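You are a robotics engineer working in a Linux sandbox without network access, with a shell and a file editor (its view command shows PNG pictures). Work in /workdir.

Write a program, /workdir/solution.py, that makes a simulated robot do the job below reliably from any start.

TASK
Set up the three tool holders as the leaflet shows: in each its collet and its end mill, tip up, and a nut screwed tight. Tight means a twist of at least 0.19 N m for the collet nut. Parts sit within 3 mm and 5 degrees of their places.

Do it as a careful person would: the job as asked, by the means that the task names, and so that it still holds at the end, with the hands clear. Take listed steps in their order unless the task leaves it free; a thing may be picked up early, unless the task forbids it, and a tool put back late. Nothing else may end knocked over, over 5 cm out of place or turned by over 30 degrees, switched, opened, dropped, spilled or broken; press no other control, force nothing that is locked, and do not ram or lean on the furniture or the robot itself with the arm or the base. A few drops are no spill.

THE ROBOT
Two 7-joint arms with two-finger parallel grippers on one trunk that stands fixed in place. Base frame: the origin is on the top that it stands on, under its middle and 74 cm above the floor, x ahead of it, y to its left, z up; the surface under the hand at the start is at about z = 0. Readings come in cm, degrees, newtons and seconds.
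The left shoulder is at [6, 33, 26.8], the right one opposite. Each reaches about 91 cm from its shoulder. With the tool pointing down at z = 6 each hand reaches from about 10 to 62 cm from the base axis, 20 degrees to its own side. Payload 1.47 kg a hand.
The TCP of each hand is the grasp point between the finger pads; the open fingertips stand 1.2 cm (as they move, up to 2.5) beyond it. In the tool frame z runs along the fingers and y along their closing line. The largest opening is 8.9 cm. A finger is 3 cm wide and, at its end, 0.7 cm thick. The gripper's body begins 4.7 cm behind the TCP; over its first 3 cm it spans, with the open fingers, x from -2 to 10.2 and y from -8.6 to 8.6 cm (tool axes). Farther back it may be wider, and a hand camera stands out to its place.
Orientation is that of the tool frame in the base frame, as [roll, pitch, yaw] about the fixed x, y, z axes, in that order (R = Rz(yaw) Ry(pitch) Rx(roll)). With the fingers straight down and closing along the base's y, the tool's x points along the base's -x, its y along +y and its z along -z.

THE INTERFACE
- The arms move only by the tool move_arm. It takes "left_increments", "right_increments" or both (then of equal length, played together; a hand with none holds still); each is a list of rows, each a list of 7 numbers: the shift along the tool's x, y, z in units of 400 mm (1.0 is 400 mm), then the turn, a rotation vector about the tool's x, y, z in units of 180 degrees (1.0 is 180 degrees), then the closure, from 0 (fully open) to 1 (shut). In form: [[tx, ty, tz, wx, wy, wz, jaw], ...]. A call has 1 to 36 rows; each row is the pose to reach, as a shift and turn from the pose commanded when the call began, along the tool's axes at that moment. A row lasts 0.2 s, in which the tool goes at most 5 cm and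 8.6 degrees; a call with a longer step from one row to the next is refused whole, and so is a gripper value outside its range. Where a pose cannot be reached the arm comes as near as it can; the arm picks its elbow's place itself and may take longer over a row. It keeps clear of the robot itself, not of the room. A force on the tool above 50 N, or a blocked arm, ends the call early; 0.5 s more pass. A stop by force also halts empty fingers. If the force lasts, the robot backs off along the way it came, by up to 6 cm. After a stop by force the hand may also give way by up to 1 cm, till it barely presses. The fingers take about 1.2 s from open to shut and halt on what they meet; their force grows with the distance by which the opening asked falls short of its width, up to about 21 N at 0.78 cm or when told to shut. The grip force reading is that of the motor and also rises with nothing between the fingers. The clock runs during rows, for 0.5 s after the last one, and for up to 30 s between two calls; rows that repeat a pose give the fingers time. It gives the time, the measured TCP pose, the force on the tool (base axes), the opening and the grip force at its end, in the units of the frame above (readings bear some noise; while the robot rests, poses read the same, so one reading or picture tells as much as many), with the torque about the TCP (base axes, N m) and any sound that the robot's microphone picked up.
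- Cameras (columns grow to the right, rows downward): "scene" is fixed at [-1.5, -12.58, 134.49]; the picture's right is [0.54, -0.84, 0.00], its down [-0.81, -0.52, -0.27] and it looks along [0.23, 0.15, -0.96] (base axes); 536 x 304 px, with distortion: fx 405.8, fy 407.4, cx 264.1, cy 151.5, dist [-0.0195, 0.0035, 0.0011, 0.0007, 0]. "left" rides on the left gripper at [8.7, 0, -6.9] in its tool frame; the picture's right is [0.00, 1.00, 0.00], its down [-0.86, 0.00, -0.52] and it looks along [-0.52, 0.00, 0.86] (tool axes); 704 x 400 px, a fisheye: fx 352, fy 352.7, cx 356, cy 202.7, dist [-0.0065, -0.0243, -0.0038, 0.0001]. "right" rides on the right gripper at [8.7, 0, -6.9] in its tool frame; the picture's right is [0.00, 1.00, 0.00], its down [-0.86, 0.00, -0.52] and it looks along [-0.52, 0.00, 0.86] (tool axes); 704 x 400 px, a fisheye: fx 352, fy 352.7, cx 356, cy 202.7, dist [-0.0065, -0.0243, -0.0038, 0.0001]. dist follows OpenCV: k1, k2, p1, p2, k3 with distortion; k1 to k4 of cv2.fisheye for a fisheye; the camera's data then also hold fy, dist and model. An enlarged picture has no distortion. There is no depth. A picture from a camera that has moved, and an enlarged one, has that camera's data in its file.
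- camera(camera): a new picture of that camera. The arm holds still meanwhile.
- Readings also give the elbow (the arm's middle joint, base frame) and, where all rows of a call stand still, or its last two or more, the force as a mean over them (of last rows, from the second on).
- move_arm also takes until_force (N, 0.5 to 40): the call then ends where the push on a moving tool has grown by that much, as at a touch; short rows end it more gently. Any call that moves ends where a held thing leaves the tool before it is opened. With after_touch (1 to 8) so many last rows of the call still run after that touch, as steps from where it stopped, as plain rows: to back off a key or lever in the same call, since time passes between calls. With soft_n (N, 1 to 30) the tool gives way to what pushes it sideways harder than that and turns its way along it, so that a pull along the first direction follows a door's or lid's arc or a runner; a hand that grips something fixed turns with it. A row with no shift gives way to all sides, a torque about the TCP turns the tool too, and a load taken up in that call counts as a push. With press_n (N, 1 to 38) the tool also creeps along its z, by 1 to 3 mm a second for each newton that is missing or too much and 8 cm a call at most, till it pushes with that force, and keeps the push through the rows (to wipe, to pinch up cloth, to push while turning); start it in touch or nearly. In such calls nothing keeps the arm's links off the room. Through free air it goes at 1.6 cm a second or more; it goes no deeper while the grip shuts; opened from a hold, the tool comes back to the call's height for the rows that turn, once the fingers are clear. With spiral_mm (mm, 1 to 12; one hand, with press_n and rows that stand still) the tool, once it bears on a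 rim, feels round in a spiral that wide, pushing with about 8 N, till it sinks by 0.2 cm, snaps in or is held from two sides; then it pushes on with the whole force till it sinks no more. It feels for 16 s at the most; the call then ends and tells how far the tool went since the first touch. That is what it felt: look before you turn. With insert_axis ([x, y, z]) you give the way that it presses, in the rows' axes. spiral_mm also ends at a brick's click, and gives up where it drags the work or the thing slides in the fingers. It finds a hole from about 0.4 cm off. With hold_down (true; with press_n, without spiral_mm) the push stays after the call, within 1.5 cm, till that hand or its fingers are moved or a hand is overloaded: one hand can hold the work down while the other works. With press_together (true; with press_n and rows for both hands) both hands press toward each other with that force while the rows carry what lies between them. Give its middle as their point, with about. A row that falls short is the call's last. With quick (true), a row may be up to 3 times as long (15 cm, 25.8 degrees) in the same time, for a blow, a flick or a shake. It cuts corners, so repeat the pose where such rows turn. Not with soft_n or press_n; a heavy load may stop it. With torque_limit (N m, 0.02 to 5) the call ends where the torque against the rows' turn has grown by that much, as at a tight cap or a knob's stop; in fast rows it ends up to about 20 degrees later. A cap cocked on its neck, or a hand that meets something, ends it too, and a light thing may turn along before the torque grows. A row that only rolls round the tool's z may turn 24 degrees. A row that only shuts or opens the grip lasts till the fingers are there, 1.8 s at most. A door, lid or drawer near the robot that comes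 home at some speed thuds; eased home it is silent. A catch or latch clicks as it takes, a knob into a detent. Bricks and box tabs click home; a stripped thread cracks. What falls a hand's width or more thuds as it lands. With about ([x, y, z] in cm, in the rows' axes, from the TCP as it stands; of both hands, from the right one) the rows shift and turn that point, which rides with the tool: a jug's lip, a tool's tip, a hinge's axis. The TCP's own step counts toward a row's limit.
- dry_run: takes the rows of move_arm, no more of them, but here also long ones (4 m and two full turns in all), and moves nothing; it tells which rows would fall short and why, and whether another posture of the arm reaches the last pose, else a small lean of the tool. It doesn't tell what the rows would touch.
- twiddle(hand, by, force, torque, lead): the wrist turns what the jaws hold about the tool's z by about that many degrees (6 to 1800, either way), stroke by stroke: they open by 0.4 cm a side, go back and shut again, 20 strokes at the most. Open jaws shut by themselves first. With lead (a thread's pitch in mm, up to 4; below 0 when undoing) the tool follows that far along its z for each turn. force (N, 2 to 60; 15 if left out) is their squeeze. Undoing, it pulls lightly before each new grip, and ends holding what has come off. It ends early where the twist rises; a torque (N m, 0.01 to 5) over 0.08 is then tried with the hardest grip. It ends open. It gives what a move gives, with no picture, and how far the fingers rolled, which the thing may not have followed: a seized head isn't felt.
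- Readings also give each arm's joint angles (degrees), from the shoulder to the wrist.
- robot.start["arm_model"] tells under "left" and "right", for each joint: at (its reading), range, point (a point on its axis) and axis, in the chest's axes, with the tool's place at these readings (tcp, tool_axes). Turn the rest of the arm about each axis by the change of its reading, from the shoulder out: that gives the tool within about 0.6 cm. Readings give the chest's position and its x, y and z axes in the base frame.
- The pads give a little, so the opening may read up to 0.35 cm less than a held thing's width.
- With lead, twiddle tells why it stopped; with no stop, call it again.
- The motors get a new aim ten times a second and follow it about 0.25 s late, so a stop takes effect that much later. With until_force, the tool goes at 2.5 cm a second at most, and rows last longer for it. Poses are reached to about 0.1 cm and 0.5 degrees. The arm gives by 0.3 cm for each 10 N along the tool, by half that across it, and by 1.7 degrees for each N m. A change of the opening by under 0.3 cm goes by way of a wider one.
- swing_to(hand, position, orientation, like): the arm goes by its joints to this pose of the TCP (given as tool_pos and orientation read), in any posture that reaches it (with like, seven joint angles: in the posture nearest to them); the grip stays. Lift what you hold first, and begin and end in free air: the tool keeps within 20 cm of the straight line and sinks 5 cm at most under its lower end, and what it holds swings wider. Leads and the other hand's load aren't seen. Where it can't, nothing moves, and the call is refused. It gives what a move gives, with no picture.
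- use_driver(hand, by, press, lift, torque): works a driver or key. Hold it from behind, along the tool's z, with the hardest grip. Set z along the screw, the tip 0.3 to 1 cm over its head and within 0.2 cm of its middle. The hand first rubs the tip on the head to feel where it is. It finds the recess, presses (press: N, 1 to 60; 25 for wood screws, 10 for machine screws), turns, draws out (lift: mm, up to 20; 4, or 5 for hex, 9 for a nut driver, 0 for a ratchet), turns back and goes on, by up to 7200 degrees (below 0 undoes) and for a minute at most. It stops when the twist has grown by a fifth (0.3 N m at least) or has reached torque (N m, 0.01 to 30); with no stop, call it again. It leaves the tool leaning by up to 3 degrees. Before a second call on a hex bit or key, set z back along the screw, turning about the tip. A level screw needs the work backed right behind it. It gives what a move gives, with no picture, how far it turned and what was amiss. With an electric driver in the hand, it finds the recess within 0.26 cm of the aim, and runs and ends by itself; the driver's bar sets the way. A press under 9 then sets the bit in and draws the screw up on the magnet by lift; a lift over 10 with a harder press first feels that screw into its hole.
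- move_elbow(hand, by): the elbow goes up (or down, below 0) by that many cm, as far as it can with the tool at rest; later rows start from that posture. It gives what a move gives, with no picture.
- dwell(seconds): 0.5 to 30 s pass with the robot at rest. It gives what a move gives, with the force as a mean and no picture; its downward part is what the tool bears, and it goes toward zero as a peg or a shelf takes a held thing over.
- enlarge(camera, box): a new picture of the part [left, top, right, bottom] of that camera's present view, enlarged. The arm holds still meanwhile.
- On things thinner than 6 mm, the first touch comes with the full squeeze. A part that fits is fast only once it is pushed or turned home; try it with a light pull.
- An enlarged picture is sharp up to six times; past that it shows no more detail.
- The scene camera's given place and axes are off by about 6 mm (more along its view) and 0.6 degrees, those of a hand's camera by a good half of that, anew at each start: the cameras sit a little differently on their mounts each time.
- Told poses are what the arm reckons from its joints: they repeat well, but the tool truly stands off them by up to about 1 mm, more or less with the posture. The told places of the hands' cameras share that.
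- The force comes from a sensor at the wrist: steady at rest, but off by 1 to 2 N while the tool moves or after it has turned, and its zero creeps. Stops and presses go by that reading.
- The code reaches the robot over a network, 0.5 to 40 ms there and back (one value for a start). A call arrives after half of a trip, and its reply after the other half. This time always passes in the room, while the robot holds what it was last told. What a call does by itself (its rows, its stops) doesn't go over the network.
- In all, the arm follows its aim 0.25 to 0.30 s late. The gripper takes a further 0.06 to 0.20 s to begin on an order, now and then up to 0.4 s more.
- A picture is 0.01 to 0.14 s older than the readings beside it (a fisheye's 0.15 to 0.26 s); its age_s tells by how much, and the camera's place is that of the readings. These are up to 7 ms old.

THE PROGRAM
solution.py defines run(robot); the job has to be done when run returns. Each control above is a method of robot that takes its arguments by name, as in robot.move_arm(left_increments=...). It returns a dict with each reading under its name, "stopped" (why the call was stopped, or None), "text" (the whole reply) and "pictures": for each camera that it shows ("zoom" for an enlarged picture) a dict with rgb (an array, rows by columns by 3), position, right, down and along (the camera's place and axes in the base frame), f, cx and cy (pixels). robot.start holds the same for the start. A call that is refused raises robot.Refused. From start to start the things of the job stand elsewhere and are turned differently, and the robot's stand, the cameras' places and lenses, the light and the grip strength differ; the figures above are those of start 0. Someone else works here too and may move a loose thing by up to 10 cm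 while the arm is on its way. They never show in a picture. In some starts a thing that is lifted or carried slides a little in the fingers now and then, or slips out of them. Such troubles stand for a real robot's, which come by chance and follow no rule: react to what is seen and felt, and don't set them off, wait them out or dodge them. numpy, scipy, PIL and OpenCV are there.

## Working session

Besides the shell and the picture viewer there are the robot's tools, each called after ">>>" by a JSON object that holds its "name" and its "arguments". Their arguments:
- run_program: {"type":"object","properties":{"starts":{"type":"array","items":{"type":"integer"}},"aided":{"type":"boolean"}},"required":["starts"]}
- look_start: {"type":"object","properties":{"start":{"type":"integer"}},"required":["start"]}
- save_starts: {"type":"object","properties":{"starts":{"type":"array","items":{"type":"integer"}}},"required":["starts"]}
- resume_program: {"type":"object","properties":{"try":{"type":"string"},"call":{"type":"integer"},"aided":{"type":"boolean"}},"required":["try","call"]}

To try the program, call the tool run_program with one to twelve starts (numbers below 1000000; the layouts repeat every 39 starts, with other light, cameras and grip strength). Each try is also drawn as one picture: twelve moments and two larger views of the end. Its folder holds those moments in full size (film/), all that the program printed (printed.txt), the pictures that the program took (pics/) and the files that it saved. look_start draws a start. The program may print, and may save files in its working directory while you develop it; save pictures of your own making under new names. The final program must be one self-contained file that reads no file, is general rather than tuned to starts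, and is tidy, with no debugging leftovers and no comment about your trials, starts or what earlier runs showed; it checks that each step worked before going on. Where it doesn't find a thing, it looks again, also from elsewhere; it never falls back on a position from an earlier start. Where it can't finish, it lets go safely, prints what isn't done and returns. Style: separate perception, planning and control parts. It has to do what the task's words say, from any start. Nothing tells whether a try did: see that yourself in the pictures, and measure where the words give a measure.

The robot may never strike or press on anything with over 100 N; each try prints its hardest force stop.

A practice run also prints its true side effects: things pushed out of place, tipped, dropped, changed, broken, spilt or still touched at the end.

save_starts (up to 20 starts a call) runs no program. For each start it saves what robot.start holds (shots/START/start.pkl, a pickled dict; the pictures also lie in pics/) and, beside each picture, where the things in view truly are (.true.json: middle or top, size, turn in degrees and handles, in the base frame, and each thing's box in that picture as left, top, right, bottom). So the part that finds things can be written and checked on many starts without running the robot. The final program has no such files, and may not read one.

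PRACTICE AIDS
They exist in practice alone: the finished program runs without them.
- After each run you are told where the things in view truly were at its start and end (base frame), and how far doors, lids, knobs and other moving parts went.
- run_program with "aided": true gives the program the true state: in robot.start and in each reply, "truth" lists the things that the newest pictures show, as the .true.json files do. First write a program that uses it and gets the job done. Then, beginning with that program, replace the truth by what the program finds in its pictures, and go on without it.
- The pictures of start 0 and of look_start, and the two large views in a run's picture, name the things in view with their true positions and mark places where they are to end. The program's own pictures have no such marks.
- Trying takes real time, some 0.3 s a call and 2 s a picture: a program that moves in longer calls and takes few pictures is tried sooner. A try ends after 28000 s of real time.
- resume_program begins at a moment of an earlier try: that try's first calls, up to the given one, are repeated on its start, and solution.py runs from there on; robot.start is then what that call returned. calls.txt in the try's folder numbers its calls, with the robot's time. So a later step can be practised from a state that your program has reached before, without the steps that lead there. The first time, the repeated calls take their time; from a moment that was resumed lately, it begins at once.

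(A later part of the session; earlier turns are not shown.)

```bash
cd /workdir && wc -l src/*.py tmp/dbg.py && cat build.sh && cat src/a_geo.py src/b_dims.py src/c_fit.py
```

```text
  122 src/a_geo.py
  189 src/b_dims.py
  177 src/c_fit.py
  198 src/d_parts.py
  189 src/e_scene.py
  210 src/f_arm.py
  206 src/g_plan.py
  117 src/h_hand.py
  191 src/i_crew.py
  269 src/j_job.py
   83 tmp/dbg.py
 1951 total
cd /workdir; cat src/*.py tmp/dbg.py "$@" > solution.py; (cd /tmp && python -c "import sys; sys.path.insert(0,'/workdir'); import solution"); date
import itertools
import math
from dataclasses import dataclass, field, replace
from functools import cached_property

import cv2
import numpy as np
from scipy.optimize import least_squares
from scipy.spatial.transform import Rotation

# ======================================================================================
# Geometry (centimetres; base frame unless a name says otherwise)
# ======================================================================================

UP = np.array([0.0, 0.0, 1.0])


def unit(v):
    v = np.asarray(v, float)
    return v / np.maximum(np.linalg.norm(v, axis=-1, keepdims=True), 1e-12)


def turn(rotation_vector):
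    return Rotation.from_rotvec(rotation_vector).as_matrix()


def rotation(axes):
    """The true rotation nearest to axes (columns) that were read with some rounding."""
    return Rotation.from_matrix(axes).as_matrix()


def pointing_down(yaw, pitch=0.0):
    """A tool's rotation. At yaw 0 its camera is on the robot's side; a pitch below 0 raises the camera."""
    return turn(UP * math.radians(yaw)) @ turn([0, -math.radians(pitch), 0]) @ np.diag([-1.0, 1.0, -1.0])


def heading(degrees):
    """The level unit vector with this bearing."""
    return np.array([math.cos(math.radians(degrees)), math.sin(math.radians(degrees)), 0.0])


def bearing(v):
    return math.degrees(math.atan2(v[1], v[0]))


def angle_between(a, b):
    return math.degrees(math.acos(np.clip(unit(a) @ unit(b), -1.0, 1.0)))


def circle(radius, z, count):
    angles = np.arange(count) * 2 * math.pi / count
    return np.stack([radius * np.cos(angles), radius * np.sin(angles), np.full(count, float(z))], 1)


def level_shifts(reach, step):
    """Level shifts on a grid, out to this distance."""
    ticks = np.arange(-round(reach / step), round(reach / step) + 1) * step
    return np.array([(x, y, 0.0) for x in ticks for y in ticks if math.hypot(x, y) <= reach + step / 2])


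@dataclass(frozen=True)
class Pose:
    """A rigid frame. A round part has its origin in the middle of its foot, z along its axis."""
    p: np.ndarray
    R: np.ndarray = field(default_factory=lambda: np.eye(3))

    @staticmethod
    def along(origin, axis):
        """The frame with this z whose y is level."""
        aside = unit(np.cross(UP, axis)) if math.hypot(axis[0], axis[1]) > 1e-6 else np.array([0.0, 1.0, 0.0])
        return Pose(np.asarray(origin, float), np.stack([np.cross(aside, unit(axis)), aside, unit(axis)], 1))

    @staticmethod
    def level(origin, yaw):
        return Pose(np.asarray(origin, float), turn(UP * math.radians(yaw)))

    @property
    def yaw(self):
        return bearing(self.R[:, 0])

    @property
    def axis(self):
        return self.R[:, 2]

    @property
    def tilt(self):
        return angle_between(self.axis, UP)

    def __mul__(self, other):
        return Pose(self.p + self.R @ other.p, self.R @ other.R)

    def inverse(self):
        return Pose(-self.R.T @ self.p, self.R.T)

    def apply(self, points):
        return np.asarray(points, float) @ self.R.T + self.p

    def at(self, height):
        """The point that far along the frame's z."""
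        return self.p + height * self.axis

    def shifted(self, by):
        return Pose(self.p + by, self.R)

    def nudged(self, change):
        """Shifted by change[:3] and turned by change[3:], both in the frame's own axes."""
        return self * Pose(np.asarray(change[:3], float), turn(change[3:6]))

    def change_to(self, other):
        """The change for which nudged gives the other pose."""
        step = self.inverse() * other
        return np.r_[step.p, Rotation.from_matrix(step.R).as_rotvec()]


def carried(pose, old, new):
    """Where the pose ends up if it rides along with a round part that goes from old to new without spinning."""
    swing = Rotation.align_vectors([new.axis], [old.axis])[0].as_matrix()
    return Pose(new.p + swing @ (pose.p - old.p), swing @ pose.R)


def stacked(poses):
    return np.array([pose.p for pose in poses]), np.array([pose.R for pose in poses])


class Box:
    """A box between two corners of its own frame."""

    def __init__(self, low, high):
        self.low, self.high = np.array(low, float), np.array(high, float)

    def hides(self, points, eye):
        """Which points (in the box's frame) it hides from the eye."""
        with np.errstate(divide="ignore", invalid="ignore"):
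            a, b = (self.low - eye) / (points - eye), (self.high - eye) / (points - eye)
        enter, leave = np.minimum(a, b).max(-1), np.maximum(a, b).min(-1)
        return (enter < leave) & (enter < 1.0) & (leave > 0.0)


class Shape:
    """A body of revolution: its section as (radius, height) corners, and the edges that show."""

    def __init__(self, section, rings, sides):
        self.section, self.rings, self.sides = np.array(section, float), rings, sides
        self.radius, self.height = self.section.max(0)
        cells = np.zeros((int(self.height * 50) + 9, int(self.radius * 50) + 9), np.uint8)
        cv2.fillPoly(cells, [np.round(self.section * 50 + 4).astype(np.int32)], 1)
        cells[:, :4] = cells[:, 4:5]
        self._solid = cv2.erode(cells, np.ones((3, 3), np.uint8)) > 0

    def span(self, axis):
        """How far the body reaches down and up from its origin when its axis points that way."""
        aside, along = self.section[:, 0] * math.hypot(axis[0], axis[1]), self.section[:, 1] * axis[2]
        return (along - aside).min(), (along + aside).max()

    def hides(self, points, eye):
        """Which points (in the shape's frame) the body hides from the eye."""
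        rays = unit(eye - points)
        reach = math.hypot(2 * self.radius, self.height)
        start = np.maximum((([0, 0, self.height / 2] - points) * rays).sum(1) - reach / 2, 0.0)
        steps = start[:, None] + np.linspace(0.04, 1.0, 40) ** 2 * reach + 0.02
        probe = points[:, None] + rays[:, None] * steps[..., None]
        row = np.clip(np.round(probe[..., 2] * 50 + 4), 0, self._solid.shape[0] - 1)
        column = np.clip(np.round(np.hypot(probe[..., 0], probe[..., 1]) * 50 + 4), 0, self._solid.shape[1] - 1)
        return self._solid[row.astype(int), column.astype(int)].any(1)

    def edges(self, eye, spacing):
        """Points and tangents (in the shape's frame) of the edges seen from the eye."""
        points, tangents = [], []
        for r, z in self.rings:
            points.append(circle(r, z, max(16, int(2 * math.pi * r / spacing))))
            tangents.append(np.cross(UP, points[-1]) / r)
        distance, facing = math.hypot(eye[0], eye[1]), math.atan2(eye[1], eye[0])
        for (r0, z0), (r1, z1) in self.sides:
            cosine = (r0 + (r1 - r0) / (z1 - z0) * (eye[2] - z0)) / max(distance, 1e-6)
            if abs(cosine) < 0.97:
                count = max(2, int(abs(z1 - z0) / spacing))
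                for phi in (facing + math.acos(cosine), facing - math.acos(cosine)):
                    a, b = (np.array([r * math.cos(phi), r * math.sin(phi), z]) for r, z in ((r0, z0), (r1, z1)))
                    points.append(a + (b - a) * ((np.arange(count) + 0.5) / count)[:, None])
                    tangents.append(np.tile(unit(b - a), (count, 1)))
        points, tangents = np.concatenate(points), np.concatenate(tangents)
        seen = ~self.hides(points, eye)
        return points[seen], tangents[seen]


@dataclass(frozen=True)
class Solid:
    """An upright obstacle: a box with rounded corners, from the bench up to its top."""
    centre: np.ndarray
    top: float
    half: tuple = (0.0, 0.0)
    radius: float = 0.0
    yaw: float = 0.0

    def outside(self, points):
        """Level distance from the footprint; below 0 inside it."""
        dx = np.abs((points - self.centre) @ heading(self.yaw)) - self.half[0]
        dy = np.abs((points - self.centre) @ heading(self.yaw + 90)) - self.half[1]
        return np.hypot(np.maximum(dx, 0), np.maximum(dy, 0)) + np.minimum(np.maximum(dx, dy), 0) - self.radius

    def distance(self, points):
        level, above = self.outside(points), points[..., 2] - self.top
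        return np.hypot(np.maximum(level, 0), np.maximum(above, 0)) + np.minimum(np.maximum(level, above), 0)


@dataclass(frozen=True)
class Backdrop:
    """Whatever stands along the back of the bench: it begins at x = front(y) and leans back as it rises."""
    y: tuple = (-80.0, 80.0)
    front: tuple = (44.0, 44.0)
    lean: float = 0.45
    top: float = 27.0

    def distance(self, points):
        ahead = np.interp(points[..., 1], self.y, self.front) + self.lean * points[..., 2] - points[..., 0]
        return np.maximum(ahead / math.hypot(1, self.lean), points[..., 2] - self.top)


# ======================================================================================
# What is known beforehand: the make of the hand and of the things of the job
# ======================================================================================

CAMERA_MOUNT = Pose(np.array([8.666, 0.0, -6.885]), rotation([[0, -0.856, -0.517], [1, 0, 0], [0, -0.517, 0.856]]))
FULL_OPENING = 8.88


def fingertip(width):
    """How far the fingertips stand beyond the TCP; they ride on a 5.5 cm parallel linkage."""
    return math.sqrt(5.5 ** 2 - (width / 2 - 0.893) ** 2) - 3.0


def finger_boxes(width):
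    """Pads, their backs and the knuckles, in the tool frame."""
    tip, boxes = fingertip(width) + 0.06, []
    for half, inner, outer, back, front in ((1.66, -0.06, 0.76, 4.1, 0.0), (0.96, 0.7, 1.4, 4.3, 0.7),
                                            (1.56, 0.45, 2.15, 5.7, 4.0)):
        for side in (-1, 1):
            y = sorted([side * (width / 2 + inner), side * (width / 2 + outer)])
            boxes.append(Box([-half, y[0], tip - back], [half, y[1], tip - front]))
    return boxes


@dataclass(frozen=True, eq=False)
class Kind:
    """A sort of part. Heights are along its axis from its foot; seat and mouth are above the block's top."""
    sort: str
    size: str
    shape: Shape
    barrel: tuple   # the straight stretch that the fingers can hold
    seat: float     # where its foot ends up
    mouth: float    # where its foot enters the holder's stack

    @property
    def name(self):
        return f"{self.size} {self.sort}".strip()


def collet_shape(bore):
    return Shape(
        [(bore, 0), (1.2, 0), (1.5, 0.7), (1.5, 3.5), (1.2, 4.1), (bore + 0.1, 4.1), (bore, 4.0)],
        rings=[(1.2, 4.1), (bore + 0.1, 4.1), (bore, 4.0), (1.5, 3.5), (1.51, 3.4), (1.51, 3.05), (1.5, 0.7),
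               (1.2, 0), (bore, 0)],
        sides=[((1.5, 0.75), (1.5, 3.0)), ((1.5, 3.5), (1.2, 4.1)), ((1.2, 0), (1.5, 0.7))])


def mill_shape(radius, length):
    return Shape([(0, 0), (radius - 0.15, 0), (radius, 0.2), (radius, length), (0, length)],
                 rings=[(radius, 0.2), (radius, FLUTES_BEGIN)], sides=[((radius, 0.3), (radius, FLUTES_BEGIN))])


def socket_shape(radius, length):
    """An end mill that stands in its socket on the board."""
    outer, inner = radius + 0.48, radius + 0.11
    return Shape([(0, 0), (outer, 0), (outer, 2.62), (inner, 2.62), (inner, 2), (radius, 2), (radius, length), (0, length)],
                 rings=[(outer, 0.05), (outer, 2.62), (inner, 2.64), (radius, FLUTES_BEGIN)],
                 sides=[((outer, 0.1), (outer, 2.5)), ((radius, 2.7), (radius, FLUTES_BEGIN))])


SIZES = ("small", "medium", "large")
MILL_SIZES = dict(small=(0.4, 7.5), medium=(0.6, 8.3), large=(0.8, 9.2))
FLUTES_BEGIN, SOCKET_HEIGHT = 4.7, 2.63
COLLETS = {size: Kind("collet", size, collet_shape(radius + 0.015), (0.7, 3.5), 2.9, 5.9)
           for size, (radius, _) in MILL_SIZES.items()}
MILLS = {size: Kind("end mill", size, mill_shape(radius, length), (0.2, length - 0.4), 2.9, 7.0)
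         for size, (radius, length) in MILL_SIZES.items()}
SOCKETS = {size: socket_shape(*MILL_SIZES[size]) for size in SIZES}
NUT = Kind("nut", "", Shape(
    [(2.05, 0), (2.45, 0), (2.49, 0.05), (2.49, 1.65), (2.14, 2.26), (1.226, 2.26), (1.55, 1.7), (2.05, 1.7)],
    rings=[(1.226, 2.26), (2.14, 2.26), (2.45, 0.02), (2.05, 0)],
    sides=[((2.49, 0.1), (2.49, 1.6)), ((2.48, 1.66), (2.14, 2.26))]), (0.05, 1.65), 4.75, 5.9)
NUT_ON_THREAD, THREAD_PITCH_MM = 5.37, 1.5
HOLDER = Shape(
    [(0, 0), (3.0, 0), (3.15, 0.3), (3.15, 1.7), (3.05, 1.8), (2.1, 1.8), (2.1, 3.75), (1.96, 3.8), (1.96, 5.79),
     (1.853, 5.9), (1.625, 5.9), (1.52, 5.79), (1.52, 2.7), (0, 2.7)],
    rings=[(3.708, 0.02), (3.24, 0.02), (3.15, 1.7), (3.05, 1.8), (1.853, 5.9), (1.625, 5.9), (1.52, 5.78)],
    sides=[((1.96, 4.0), (1.96, 5.7))])

BLOCK_TOP, BLOCK_HALF = 7.4, (13.0, 9.0)
BLOCK = Box([-13.0, -9.0, -BLOCK_TOP], [13.0, 9.0, -0.1])
HOLDER_SITES = np.array([[8.4, -4.3, 0], [-8.4, -4.3, 0], [0, 4.95, 0]])
CLAMP_SCREWS_OUT = 1.1   # they stand out of the block's -y side
BOARD_TOP, COLLET_BOARD_HALF, MILL_BOARD_HALF = 0.8, (11.0, 8.5), (11.0, 7.5)
BOARD_LABEL = np.array([[-10.7, -5.1, 0], [-9.7, -5.1, 0], [-9.7, 5.1, 0], [-10.7, 5.1, 0]])
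SOCKET_SITES = dict(small=(-6.6, 3.0, 0), medium=(0.4, 0.0, 0), large=(7.4, -3.0, 0))
PEGS = [((x, -4.2, 0), radius, 1.8) for x, radius in ((-6.6, 0.4), (0.4, 0.6), (7.4, 0.8))] \
    + [((x, 4.2, 0), 1.95, 1.5) for x in (-6.6, 0.4, 7.4)]   # place, radius, top

# Tints are log(red / green) and log(blue / green).
WOOD, TEAL, BLUE, OTHER, UNSEEN = range(5)
SURFACE_TINTS = np.array([[0.28, -0.39], [-0.37, 0.04], [-0.23, 0.24]])
SIZE_TINTS = dict(small=(0.22, -0.6), medium=(0.17, 0.26), large=(0.02, -0.02))


# ======================================================================================
# Perception: fitting round parts to the edges in enlarged pictures
# ======================================================================================

class Lens:
    """A fisheye, or the plain lens of an enlarged picture."""

    def __init__(self, picture):
        self.f = np.array([picture["f"], picture.get("fy", picture["f"])], float)
        self.centre = np.array([picture["cx"], picture["cy"]], float)
        self.size = np.array(np.shape(picture["rgb"])[1::-1])
        self.bend = np.r_[picture["dist"][::-1], 1.0] if picture.get("model") == "fisheye" else None

    def pixels(self, local):
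        if self.bend is None:
            return self.centre + self.f * local[..., :2] / np.maximum(local[..., 2:], 1e-3)
        aside = np.linalg.norm(local[..., :2], axis=-1, keepdims=True) + 1e-9
        angle = np.minimum(np.arctan2(aside, local[..., 2:]), 1.45)
        return self.centre + self.f * local[..., :2] / aside * angle * np.polyval(self.bend, angle ** 2)

    def covers(self, pixels, border):
        return ((pixels > border) & (pixels < self.size - border)).all(-1)


class View:
    """A picture of a hand's camera, with the camera's frame as told and as calibrated."""

    def __init__(self, picture, mount_error=np.zeros(6), jaw_width=None):
        self.rgb = np.asarray(picture["rgb"], np.float32)
        self.lens = Lens(picture)
        axes = np.stack([picture["right"], picture["down"], picture["along"]], 1)
        self.told = Pose(np.array(picture["position"], float), rotation(axes))
        self.camera = self.told.nudged(mount_error)
        self.tool = self.told * CAMERA_MOUNT.inverse()
        self.jaw_width = jaw_width
        self.smooth = cv2.GaussianBlur(self.rgb, (0, 0), 0.8)
        self._directions = {}

    def project(self, points, camera=None):
        return self.lens.pixels((camera or self.camera).inverse().apply(points))

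    def scale(self, point):
        """Pixels for each centimetre at that point."""
        return self.lens.f[0] / max((point - self.camera.p) @ self.camera.axis, 1.0)

    def shows(self, points, in_front=(), border=3):
        """Which points are in the picture, behind neither the hand's fingers nor a (body, pose) in front."""
        seen = self.lens.covers(self.project(points), border)
        for body, pose in in_front:
            seen &= ~body.hides(pose.inverse().apply(points), pose.inverse().apply(self.camera.p))
        if self.jaw_width is not None:
            to_tool = self.tool.inverse()
            local, eye = to_tool.apply(points), to_tool.apply(self.camera.p)
            for box in finger_boxes(self.jaw_width):
                seen &= ~box.hides(local, eye)
        return seen

    def colours(self, pixels, image=None):
        pixels = np.asarray(pixels, np.float32)
        flat = pixels.reshape(-1, 1, 2) if pixels.ndim < 3 else pixels
        image = self.smooth if image is None else image
        values = cv2.remap(image, flat, None, cv2.INTER_LINEAR, borderMode=cv2.BORDER_REPLICATE)
        return values.reshape(pixels.shape[:-1] + image.shape[2:])

    def tint(self, points):
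        """The usual tint at these points."""
        logs = np.log(self.colours(self.project(points)) + 4)
        return np.median(logs[:, [0, 2]] - logs[:, 1:2], axis=0)

    @cached_property
    def surfaces(self):
        """What each pixel shows: WOOD, TEAL, BLUE or OTHER. The bench sets the white balance."""
        logs = np.log(self.smooth + 4)
        tints, light = logs[..., [0, 2]] - logs[..., 1:2], logs[..., 1]
        woody = np.linalg.norm(tints - SURFACE_TINTS[WOOD], axis=-1) < 0.2
        if woody.mean() > 0.03:
            tints = tints - np.median(tints[woody], axis=0) + SURFACE_TINTS[WOOD]
        light = light - np.median(light[woody] if woody.mean() > 0.03 else light)
        depth = np.clip(tints @ SURFACE_TINTS.T / (SURFACE_TINTS ** 2).sum(1), 0.72, 1.6)
        misfit = np.linalg.norm(tints[..., None, :] - depth[..., None] * SURFACE_TINTS, axis=-1)
        labels = np.where(misfit.min(-1) < 0.09, misfit.argmin(-1), OTHER)
        labels[(labels == WOOD) & ((light < -0.62) | (light > 0.5))] = OTHER
        return labels.astype(np.uint8)

    def surfaces_at(self, points, in_front=()):
        """The surface seen toward each point, or UNSEEN."""
        pixels = np.clip(np.round(self.project(points)), 0, self.lens.size - 1).astype(int)
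        flat = points.reshape(-1, 3)
        seen = self.shows(flat, in_front) & (unit(flat - self.camera.p) @ self.camera.axis > 0.48)
        return np.where(seen.reshape(points.shape[:-1]), self.surfaces[pixels[..., 1], pixels[..., 0]], UNSEEN)

    def directions(self, blur):
        """At each pixel, cosine and sine of twice the edge normal's angle, fading where no edge is."""
        if blur not in self._directions:
            image = cv2.GaussianBlur(np.log(self.rgb + 25.0), (0, 0), max(0.9, blur / 2))
            gx, gy = (cv2.Sobel(image, -1, *order, scale=0.125) for order in ((1, 0), (0, 1)))
            xx, yy, xy = (gx * gx).sum(2), (gy * gy).sum(2), (gx * gy).sum(2)
            floor = (0.03 / max(0.9, blur / 2)) ** 2
            field_ = np.dstack([xx - yy, 2 * xy]) / (xx + yy + floor)[..., None]
            self._directions[blur] = cv2.GaussianBlur(field_, (0, 0), blur * 0.7)
        return self._directions[blur]


def edge_samples(view, camera, shape, pose, spacing, in_front=()):
    """The shape's visible edge points: in its own frame, as pixels, and their normals in the picture."""
    local, tangents = shape.edges(pose.inverse().apply(camera.p), spacing)
    points = pose.apply(local)
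    seen = view.shows(points, in_front)
    local, points, tangents = local[seen], points[seen], tangents[seen] @ pose.R.T
    pixels = view.project(points, camera)
    along = unit(view.project(points + 0.01 * tangents, camera) - pixels)
    return local, pixels, along[:, ::-1] * [1, -1]


def edge_offsets(view, pixels, normals, reach):
    """Signed distance along each normal to the likeliest edge within reach pixels; NaN where none is."""
    steps = np.arange(-math.ceil(reach) - 2, math.ceil(reach) + 3, dtype=float)
    line = pixels[:, None] + steps[:, None] * normals[:, None]
    aside = 1.5 * (normals[:, ::-1] * [1, -1])[:, None]
    profile = sum(view.colours(line + k * aside) for k in (-1, 0, 1)) / 3
    slope = np.linalg.norm(profile[:, 2:] - profile[:, :-2], axis=2) / 2
    left, middle, right = slope[:, :-2], slope[:, 1:-1], slope[:, 2:]
    contrast = middle / (profile[:, 2:-2].mean(2) + 40.0)
    peak = (middle >= left) & (middle > right) & (contrast > 0.014)
    worth = np.where(peak, np.minimum(contrast, 0.06) * np.exp(-(steps[2:-2] / reach) ** 2), 0.0)
    rows, best = np.arange(len(pixels)), worth.argmax(1)
    a, b, c = left[rows, best], middle[rows, best], right[rows, best]
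    offsets = steps[2:-2][best] + 0.5 * (a - c) / np.minimum(a - 2 * b + c, -1e-6)
    return np.where(worth[rows, best] > 0, offsets, np.nan)


def on_edges(view, pixels, normals, blur):
    """For each pixel, 1 where an edge with that normal runs through it, 0 where none does, below 0 where one crosses."""
    wanted = np.stack([normals[:, 0] ** 2 - normals[:, 1] ** 2, 2 * normals.prod(1)], 1)
    return (view.colours(pixels, view.directions(blur)) * wanted).sum(-1)


def search_shifts(views, shape, pose, shifts, blur_cm, in_front=()):
    """How well the shape lies on edges for each shift of the pose (1 is everywhere, 0 is chance)."""
    total, count = np.zeros(len(shifts)), 0
    for view in views:
        local, _, normals = edge_samples(view, view.camera, shape, pose, 0.3, in_front)
        if len(local) > 8:
            blur = float(2 ** round(math.log2(max(1.0, blur_cm * view.scale(pose.p)))))
            pixels = view.project(pose.apply(local) + shifts[:, None])
            total += np.maximum(on_edges(view, pixels, normals, blur), -0.1).sum(1)
            count += len(local)
    return total / max(count, 1)


def fit_edges(layout, leeway, reaches, in_front=()):
    """Fits numbers x (near 0, within leeway) so that each (view, camera, shape, pose) in layout(x) lies on edges."""
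    leeway = np.asarray(leeway, float)
    x = np.zeros(len(leeway))
    for reach in reaches:
        now = layout(x)
        varied = [layout(x + 1e-4 * step) for step in np.eye(len(x))]
        slopes, offsets = [], []
        for k, (view, camera, shape, pose) in enumerate(now):
            local, pixels, normals = edge_samples(view, camera, shape, pose, 0.12, in_front)
            if len(local):
                offsets.append(edge_offsets(view, pixels, normals, reach))
                moved = [view.project(other[k][3].apply(local), other[k][1]) for other in varied]
                slopes.append(np.stack([((m - pixels) * normals).sum(1) / 1e-4 for m in moved], 1))
        if not offsets:
            break
        slopes, offsets = np.concatenate(slopes), np.concatenate(offsets)
        found = np.isfinite(offsets)
        slopes, offsets, step = slopes[found], offsets[found], np.zeros(len(x))
        for softness in np.geomspace(reach, max(0.6, reach / 4), 5):
            weights = 0.1 / (1 + ((offsets - slopes @ step) / softness) ** 2) ** 2
            normal = slopes.T @ (slopes * weights[:, None]) + np.diag(leeway ** -2)
            step = np.linalg.solve(normal, slopes.T @ (weights * offsets) - x / leeway ** 2)
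        x = x + step
    return x
```

```bash
cd /workdir && cat src/d_parts.py src/e_scene.py
```

```text
# ======================================================================================
# Perception: parts and holders
# ======================================================================================

SURE_MATCH, FAIR_MATCH = 0.62, 0.42


@dataclass(frozen=True, eq=False)
class Part:
    """A part as it was seen. Match tells how well its edges fitted (1 is everywhere, 0 is chance)."""
    kind: Kind
    pose: Pose
    match: float
    in_socket: bool = False

    @property
    def shape(self):
        return SOCKETS[self.kind.size] if self.in_socket else self.kind.shape

    @property
    def middle(self):
        return self.pose.at(self.kind.shape.height / 2)


def match(views, shape, pose, in_front=()):
    return float(search_shifts(views, shape, pose, np.zeros((1, 3)), 0.0, in_front)[0])


def best_shift(views, shape, pose, shifts, blur_cm, in_front=()):
    """The best of the shifted poses, and its score."""
    scores = search_shifts(views, shape, pose, shifts, blur_cm, in_front)
    return pose.shifted(shifts[scores.argmax()]), float(scores.max())


def refine(views, shape, pose, leeway, in_front=(), reach_cm=0.12, axes=np.eye(3)):
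    """The pose that fits the edges best. Leeway: cm along the three axes, then degrees about the body's x and y."""
    def placed(x):
        turned = pose.R @ turn([x[3], x[4], 0])
        return Pose(pose.at(shape.height / 2) + axes @ x[:3] - turned[:, 2] * shape.height / 2, turned)

    reaches = np.geomspace(max(4.0, reach_cm * views[-1].scale(pose.p)), 2, 6)
    return placed(fit_edges(lambda x: [(view, view.camera, shape, placed(x)) for view in views],
                            np.r_[leeway[:3], np.radians(leeway[3:])], reaches, in_front))


def locate(views, shape, guess, reach, tilt_leeway, in_front):
    """Finds a body within reach of where it is expected. Returns its pose and its match."""
    step = max(0.06, reach / 14)
    shifts = np.concatenate([level_shifts(reach, step) + k * UP * min(reach / 3, 0.3) for k in (-1, 0, 1)])
    pose, _ = best_shift(views, shape, guess, shifts, step / 2, in_front)
    pose = refine(views, shape, pose, (0.3, 0.3, 0.3, tilt_leeway, tilt_leeway), in_front, 1.5 * step)
    return pose, match(views, shape, pose, in_front)


def locate_held(view, kind, expected):
    """Finds a part between the fingers, where it may have slid or turned. Returns it in the tool frame, and its match."""
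    tool, best, best_match = view.tool, expected, -1.0
    across = 0.005 if kind.sort == "end mill" else 0.15   # an end mill is too thin to show its distance
    for reach, tilts in ((0.2, [0]), (2.0, range(-24, 25, 4))):
        shifts = level_shifts(reach, 0.07)[:, [0, 2, 1]]
        shifts = (shifts[shifts[:, 0] == 0] if kind.sort == "end mill" else shifts) @ tool.R.T
        pivot = Pose(np.array([0, 0, fingertip(2 * kind.shape.radius) - 1.0]))
        guesses = [best_shift([view], kind.shape, tool * pivot.nudged([0, 0, 0, 0, math.radians(tilt), 0]) * pivot.inverse() * expected,
                              shifts, 0.04) for tilt in tilts]
        for pose, _ in sorted(guesses, key=lambda guess: -guess[1])[:3]:
            pose = refine([view], kind.shape, pose, (across, 0.05, 0.3, 0.5, 2.0), reach_cm=0.08, axes=tool.R)
            if match([view], kind.shape, pose) > best_match + 0.03:
                best, best_match = tool.inverse() * pose, match([view], kind.shape, pose)
        if best_match > SURE_MATCH:
            break
    return best, best_match


def locate_loose(view, part, reach, floor, in_front):
    """Finds a part again within reach of where it was; one that stands flat is set exactly on the floor."""
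    pose, _ = locate([view], part.shape, part.pose, reach, 0.3 if part.in_socket else 6, in_front)
    if part.in_socket or (pose.tilt < 2.5 and abs(pose.p[2] - floor) < 0.35):
        pose = refine([view], part.shape, resting(view, part.shape, UP, pose.at(part.shape.height / 2), floor),
                      (0.2, 0.2, 0.02, 0.1, 0.1), in_front)
    return replace(part, pose=pose, match=match([view], part.shape, pose, in_front))


def has_mill(view, size, mouth):
    """Whether an end mill stands in a collet or socket with this mouth: it then hides the far side of the bore's edge."""
    radius = MILL_SIZES[size][0]
    rim = circle(radius + 0.11, 0, 120)
    away = unit(mouth.inverse().apply(view.camera.p) * [-1, -1, 0])
    rim = rim[rim @ away > math.sqrt((radius + 0.11) ** 2 - (0.7 * radius) ** 2)]
    pixels = view.project(mouth.apply(rim))
    normals = unit(view.project(mouth.apply(rim + 0.01 * np.cross(UP, rim))) - pixels)[:, ::-1] * [1, -1]
    return on_edges(view, pixels, normals, 1.0).mean() < 0.35


def locate_fitted(view, kind, holder, in_front):
    """Finds how high a part stands in or on a holder. Returns its pose and its match."""
    heights = np.arange(kind.seat - 0.4, kind.mouth + 0.3, 0.04)[:, None] * UP
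    pose, _ = best_shift([view], kind.shape, holder, heights, 0.03, in_front)
    pose = refine([view], kind.shape, pose, (0.02, 0.02, 0.2, 1.5, 1.5), in_front)
    return pose, match([view], kind.shape, pose, in_front)


def holder_size(view, holder, in_front):
    """How badly the ring round a holder fits the colour of each size."""
    ring = holder.apply(circle(3.48, 0.02, 120))
    return size_misfit(view, ring[view.shows(ring, [(HOLDER, holder), *in_front])])


def calibrate(views, rough):
    """The error of a camera's mounting and the true pose of a holder, from views of it with the hand turned."""
    seen = np.array([view.camera.inverse().apply([pose.p, pose.at(6)]) for view, pose in zip(views, rough)])
    leeway = np.array([0.3] * 3 + [0.006] * 3 + [5.0, 5.0, 0.05])
    start = np.r_[np.zeros(6), rough[0].p[:2], BLOCK_TOP]

    def misfit(x):
        placed = np.array([view.told.nudged(x[:6]).apply(points) for view, points in zip(views, seen)])
        return np.r_[(placed - [x[6:], x[6:] + 6 * UP]).ravel() / 0.02, (x - start) / leeway]

    start = least_squares(misfit, start).x
    x = start + fit_edges(lambda x: [(view, view.told.nudged((start + x)[:6]), HOLDER, Pose((start + x)[6:])) for view in views],
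                          leeway, (8, 5, 3, 2, 2))
    return x[:6], Pose(x[6:])


def size_misfit(view, points):
    """How far the tint at these points is from the colour of each size."""
    tint = view.tint(points)
    return {size: float(np.linalg.norm(tint - SIZE_TINTS[size])) for size in SIZES}


def which_collet(views, pose, in_front=()):
    """Tells a collet's size by its bore and by the colour of its band."""
    worth = {size: match(views, COLLETS[size].shape, pose, in_front) for size in SIZES}
    band = pose.apply(circle(1.52, 3.22, 90))
    for view in views:
        seen = view.shows(band, in_front) & ((unit(view.camera.p - band) * unit(band - pose.at(3.22))).sum(1) > 0.25)
        if seen.sum() > 8:
            for size, misfit in size_misfit(view, band[seen]).items():
                worth[size] -= 0.3 * misfit / len(views)
    return COLLETS[max(worth, key=worth.get)]


def leaning(degrees, count):
    return list(circle(math.sin(math.radians(degrees)), math.cos(math.radians(degrees)), count))


def resting(view, shape, axis, spot, floor):
    """The pose of a body that rests on the floor with this axis, its middle in line with the spot."""
    below, _ = shape.span(axis)
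    z = floor - below + axis[2] * shape.height / 2
    middle = spot + (view.camera.p - spot) * (z - spot[2]) / (view.camera.p[2] - spot[2])
    return Pose.along(middle - axis * shape.height / 2, axis)


def outline(view, shape, pose):
    """The corners of the body's outline in the picture."""
    points = np.concatenate([circle(r, z, 24) for r, z in shape.section])
    return cv2.convexHull(view.project(pose.apply(points)).astype(np.float32))[:, 0]


def stands_out(wide, shape, pose, shifts):
    """For each shift, how much more the inside of the outline differs from the surfaces than its surround does."""
    corners = outline(wide, shape, pose)
    ring = np.r_[corners, corners[:1]]
    length = np.r_[0, np.cumsum(np.linalg.norm(np.diff(ring, axis=0), axis=1))]
    ring = np.stack([np.interp(np.linspace(0, length[-1], 28, endpoint=False), length, v) for v in ring.T], 1)
    outward = unit(np.roll(ring, -1, 0) - np.roll(ring, 1, 0))[:, ::-1] * [1, -1] * wide.scale(pose.p)
    outward *= np.sign((outward * (ring - ring.mean(0))).sum())
    middle = pose.at(shape.height / 2)
    moves = (wide.project(middle + shifts) - wide.project(middle))[:, None]
    strange = (wide.surfaces == OTHER).astype(np.float32)
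    inside, outside = (wide.colours(ring + k * outward + moves, strange).mean(1) for k in (-0.4 * min(1, shape.radius), 0.5))
    return inside - outside


def recognise(wide, close, spot, floor, kinds, in_front):
    """The part of one of the kinds that best explains what a wide and a close view show round the spot."""
    shifts, best, best_worth = level_shifts(2.4, 0.13), None, -1.0
    unlike = list({kind.size * (kind.sort != "collet") + kind.sort: kind for kind in kinds}.values())
    for axes in ([UP], leaning(15, 8), leaning(32, 10) + leaning(50, 14) + leaning(90, 24) + [-UP]):
        guesses = []
        for kind, axis in itertools.product(kinds if len(axes) == 1 else unlike, axes):
            pose = resting(close, kind.shape, axis, spot, floor)
            worth = search_shifts([close], kind.shape, pose, shifts, 0.07, in_front) \
                + 0.5 * stands_out(wide, kind.shape, pose, shifts)
            guesses.append((worth.max(), kind, pose.shifted(shifts[worth.argmax()])))
        for _, kind, pose in sorted(guesses, key=lambda guess: -guess[0])[:5]:
            pose = refine([close], kind.shape, pose, (0.5, 0.5, 0.4, 12, 12), in_front, 0.25)
            kind = which_collet([close], pose, in_front) if kind.sort == "collet" else kind
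            pose = refine([close], kind.shape, pose, (0.3, 0.3, 0.4, 6, 6), in_front)
            part = Part(kind, pose, match([close], kind.shape, pose, in_front))
            worth = part.match + 0.4 * stands_out(wide, kind.shape, pose, np.zeros((1, 3)))[0]
            if worth > best_worth:
                best, best_worth = part, worth
        if best.match > SURE_MATCH:
            break
    return best


# ======================================================================================
# Perception: the bench as a whole
# ======================================================================================

CELL = 0.25
PLAN = np.stack(np.meshgrid(np.arange(-4, 72, CELL), np.arange(-62, 62, CELL), [0.0]), -1)[:, :, 0]
UNSURVEYED = Solid(np.array([35.0, 0, 0]), 20.0, (20.0, 60.0))


def disc(diameter):
    return cv2.getStructuringElement(cv2.MORPH_ELLIPSE, (int(diameter / CELL) | 1,) * 2)


def find_rectangle(views, z, half, surface, against, taken=None):
    """The level rectangle of this size that shows the surface, as a pose, and its score (1 at the best)."""
    labels = np.array([view.surfaces_at(PLAN + z * UP) for view in views])
    pro, contra = (labels == surface).sum(0), np.isin(labels, against).sum(0)
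    shown = (pro / np.maximum(pro + contra, 1)).astype(np.float32)
    if taken is not None:
        shown[taken.outside(PLAN) < 0.5] = 0
    evidence = np.dstack([shown - (contra / np.maximum(pro + contra, 1)).astype(np.float32), shown])
    side, middle = int(math.hypot(*PLAN.shape[:2])), np.array(PLAN.shape[1::-1]) / 2
    size = tuple(int(2 * h / CELL) | 1 for h in half)

    def best_at(yaw):
        warp = cv2.getRotationMatrix2D(tuple(middle), yaw, 1.0)
        warp[:, 2] += side / 2 - middle
        turned = cv2.warpAffine(evidence, warp, (side, side))
        inside = cv2.boxFilter(turned, -1, size, normalize=False)
        around = cv2.boxFilter(turned[..., 1], -1, (size[0] + 12, size[1] + 12), normalize=False) - inside[..., 1]
        _, score, _, at = cv2.minMaxLoc(cv2.GaussianBlur(inside[..., 0] - around, (0, 0), 2))
        place = PLAN[0, 0, :2] + CELL * (cv2.invertAffineTransform(warp) @ [*at, 1])
        return score / (size[0] * size[1]), yaw, Pose.level([*place, z], yaw)

    _, rough, _ = max((best_at(yaw) for yaw in range(0, 180, 6)), key=lambda found: found[0])
    score, _, pose = max((best_at(rough + by) for by in np.arange(-4, 4.1, 1)), key=lambda found: found[0])
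    return pose, score


def right_way_round(views, pose, marks):
    """The pose or its half turn: the one that has something other than plain surface at the marks."""
    def marked(way):
        labels = np.concatenate([view.surfaces_at(way.apply(marks)) for view in views])
        return (labels == OTHER).sum() / max((labels != UNSEEN).sum(), 1)
    return max((pose, Pose.level(pose.p, pose.yaw + 180)), key=marked)


def find_block(views):
    """The setting block's top, or None."""
    pose, score = find_rectangle(views, BLOCK_TOP, BLOCK_HALF, TEAL, [WOOD, BLUE])
    marks = np.concatenate([site + circle(2.0, 1.0, 12) for site in HOLDER_SITES])
    return right_way_round(views, pose, marks) if score > 0.3 else None


def block_from_holders(holders, rough):
    """The block's pose that puts its sites on the holders."""
    places = np.array([holder.p for holder in holders])
    sites = HOLDER_SITES[[np.linalg.norm(rough.apply(HOLDER_SITES) - place, axis=1).argmin() for place in places]]
    a, b = (np.dot(points - points.mean(0), [1, 1j, 0]) for points in (sites, places))
    turned = Pose.level(np.zeros(3), math.degrees(np.angle(np.vdot(a, b))))
    return turned.shifted(np.r_[(places.mean(0) - turned.apply(sites.mean(0)))[:2], BLOCK_TOP])


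def find_boards(views):
    """The collet board and the end mill board; None for one that is not seen."""
    halves, boards, taken = [COLLET_BOARD_HALF, MILL_BOARD_HALF], [None, None], None
    for _ in halves:
        found = {k: find_rectangle(views, BOARD_TOP, half, BLUE, [WOOD], taken)
                 for k, half in enumerate(halves) if boards[k] is None}
        k = max(found, key=lambda k: found[k][1])
        pose, score = found[k]
        if score > 0.5:
            boards[k] = right_way_round(views, pose, np.linspace(BOARD_LABEL, BOARD_LABEL[::-1], 9)[1:-1])
            taken = Solid(pose.p, BOARD_TOP, halves[k], yaw=pose.yaw)
    return boards


class Bench:
    """What is known of the things on the bench, and of what is in each holder."""

    def __init__(self, bases):
        self.bases = bases
        self.block = self.collet_board = self.mill_board = None
        self.holders, self.fitted = {}, {size: [] for size in SIZES}
        self.parts, self.out_of_socket, self.backdrop = [], set(), Backdrop()
        self.bare = np.zeros(PLAN.shape[:2], bool)

    def loose(self, kind):
        return [part for part in self.parts if part.kind is kind]

    def note(self, part):
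        """Adds a part, in place of whatever was believed to be there, or to be this part."""
        self.parts = [old for old in self.parts if np.linalg.norm(old.middle - part.middle) > 1.8
                      and (old.kind is not part.kind or old.kind is NUT)] + [part]

    def forget(self, part):
        self.parts = [old for old in self.parts if old is not part]

    def footprints(self):
        """The block and the boards."""
        things = (self.block, BLOCK_HALF), (self.collet_board, COLLET_BOARD_HALF), (self.mill_board, MILL_BOARD_HALF)
        return [Solid(pose.p, pose.p[2], half, yaw=pose.yaw) for pose, half in things if pose]

    def floor(self, point):
        return max([0.0] + [solid.top for solid in self.footprints() if solid.outside(point) < 0])

    def stack(self, size):
        """A holder and what it holds, as (shape, pose)."""
        holder = self.holders[size]
        return [(HOLDER, holder)] + [(kind.shape, holder.shifted(kind.seat * UP)) for kind in self.fitted[size]]

    def in_front(self, *but):
        """What may hide something else, as (body, pose); except the parts and holders (by size) that are named."""
        bodies = [(BLOCK, self.block)] + [(part.shape, part.pose) for part in self.parts if part not in but]
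        return bodies + [body for size in self.holders if size not in but for body in self.stack(size)]

    def stack_top(self, size):
        return max(pose.p[2] + shape.height for shape, pose in self.stack(size))

    def solids(self, *but):
        """Everything on the bench, except the parts and the tops of the holders (by size) that are named."""
        if not self.holders:
            return [UNSURVEYED]
        solids = self.footprints() + [Solid(base, 1.4, radius=6.4) for base in self.bases]
        if self.block:
            screws = self.block.apply([0, -BLOCK_HALF[1], 0])
            solids.append(Solid(screws, BLOCK_TOP - 1.5, (10.5, CLAMP_SCREWS_OUT), yaw=self.block.yaw))
        if self.collet_board:
            solids += [Solid(self.collet_board.apply(at), top, radius=radius) for at, radius, top in PEGS]
        if self.mill_board:
            solids += [Solid(self.mill_board.apply(at), 3.45, radius=MILL_SIZES[size][0] + 0.5)
                       for size, at in SOCKET_SITES.items()]
        for size, holder in self.holders.items():
            solids.append(Solid(holder.p, BLOCK_TOP + 1.8, radius=HOLDER.radius))
            if size not in but:
                solids.append(Solid(holder.p, BLOCK_TOP + HOLDER.height, radius=2.1))
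                solids += [Solid(holder.p, pose.p[2] + shape.height, radius=shape.radius)
                           for shape, pose in self.stack(size)[1:]]
        for part in self.parts:
            if part not in but:
                shape, axis = part.kind.shape, part.pose.axis
                solids.append(Solid(part.middle, part.pose.p[2] + shape.span(axis)[1],
                                    (math.hypot(axis[0], axis[1]) * shape.height * 0.35, 0.0), shape.radius, bearing(axis)))
        return solids

    def note_bare(self, view):
        wood = (view.surfaces_at(PLAN) == WOOD).astype(np.uint8)
        self.bare |= cv2.morphologyEx(wood, cv2.MORPH_OPEN, disc(1.3)) > 0

    def find_backdrop(self):
        """Takes whatever is large, far out and not bare bench for the backdrop."""
        taken = ~self.bare & (PLAN[..., 0] > 30)
        for solid in self.footprints():
            taken &= solid.outside(PLAN) > 1.5
        taken = cv2.morphologyEx(taken.astype(np.uint8), cv2.MORPH_OPEN, disc(7)) > 0
        taken[:, -1] = True
        front, y = PLAN[0, taken.argmax(1), 0], PLAN[:, 0, 1]
        front = (front + 2.5 * np.maximum(np.abs(y[:, None] - y) - 2.0, 0)).min(1)
        self.backdrop = Backdrop(y, front)

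    def explained(self, wide):
        """The pixels that show holders, known parts or the boards' labels."""
        bodies = [(part.shape, part.pose) for part in self.parts] + [body for size in self.holders for body in self.stack(size)]
        hulls = [outline(wide, shape, pose) for shape, pose in bodies]
        hulls += [wide.project(holder.apply(circle(3.8, 0, 24))) for holder in self.holders.values()]
        hulls += [wide.project(board.apply(BOARD_LABEL)) for board in (self.collet_board, self.mill_board) if board]
        mask = np.zeros(wide.rgb.shape[:2], np.uint8)
        for hull in hulls:
            cv2.fillConvexPoly(mask, np.round(hull).astype(np.int32), 1)
        return cv2.dilate(mask, np.ones((7, 7), np.uint8))

    def spots(self, wide):
        """Places where something small and unexplained lies, as (how sure, point, floor), the surest first."""
        level = PLAN + 2 * UP
        labels, known = wide.surfaces_at(level), wide.colours(wide.project(level), self.explained(wide))
        large = cv2.morphologyEx(((labels >= OTHER) & (known == 0)).astype(np.uint8), cv2.MORPH_OPEN, disc(7.5))
        strange = (labels == OTHER) & (known == 0) & (cv2.dilate(large, disc(0.6)) == 0)
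        strange = cv2.morphologyEx(strange.astype(np.uint8), cv2.MORPH_OPEN, disc(0.6))
        sure = cv2.GaussianBlur(strange.astype(np.float32), (0, 0), 1.1 / CELL)
        spots = []
        for row, column in np.argwhere((sure > 0.15) & (sure == cv2.dilate(sure, disc(4.5)))):
            point = level[row, column]
            raised = point + (wide.camera.p - point) * (BLOCK_TOP - 1) / (wide.camera.p[2] - 2)
            point = raised if self.floor(raised) == BLOCK_TOP else point
            if point[0] > 4 and self.backdrop.distance(point) > 1.3:
                spots.append((float(sure[row, column]), point, self.floor(point)))
        return sorted(spots, key=lambda spot: -spot[0])
```

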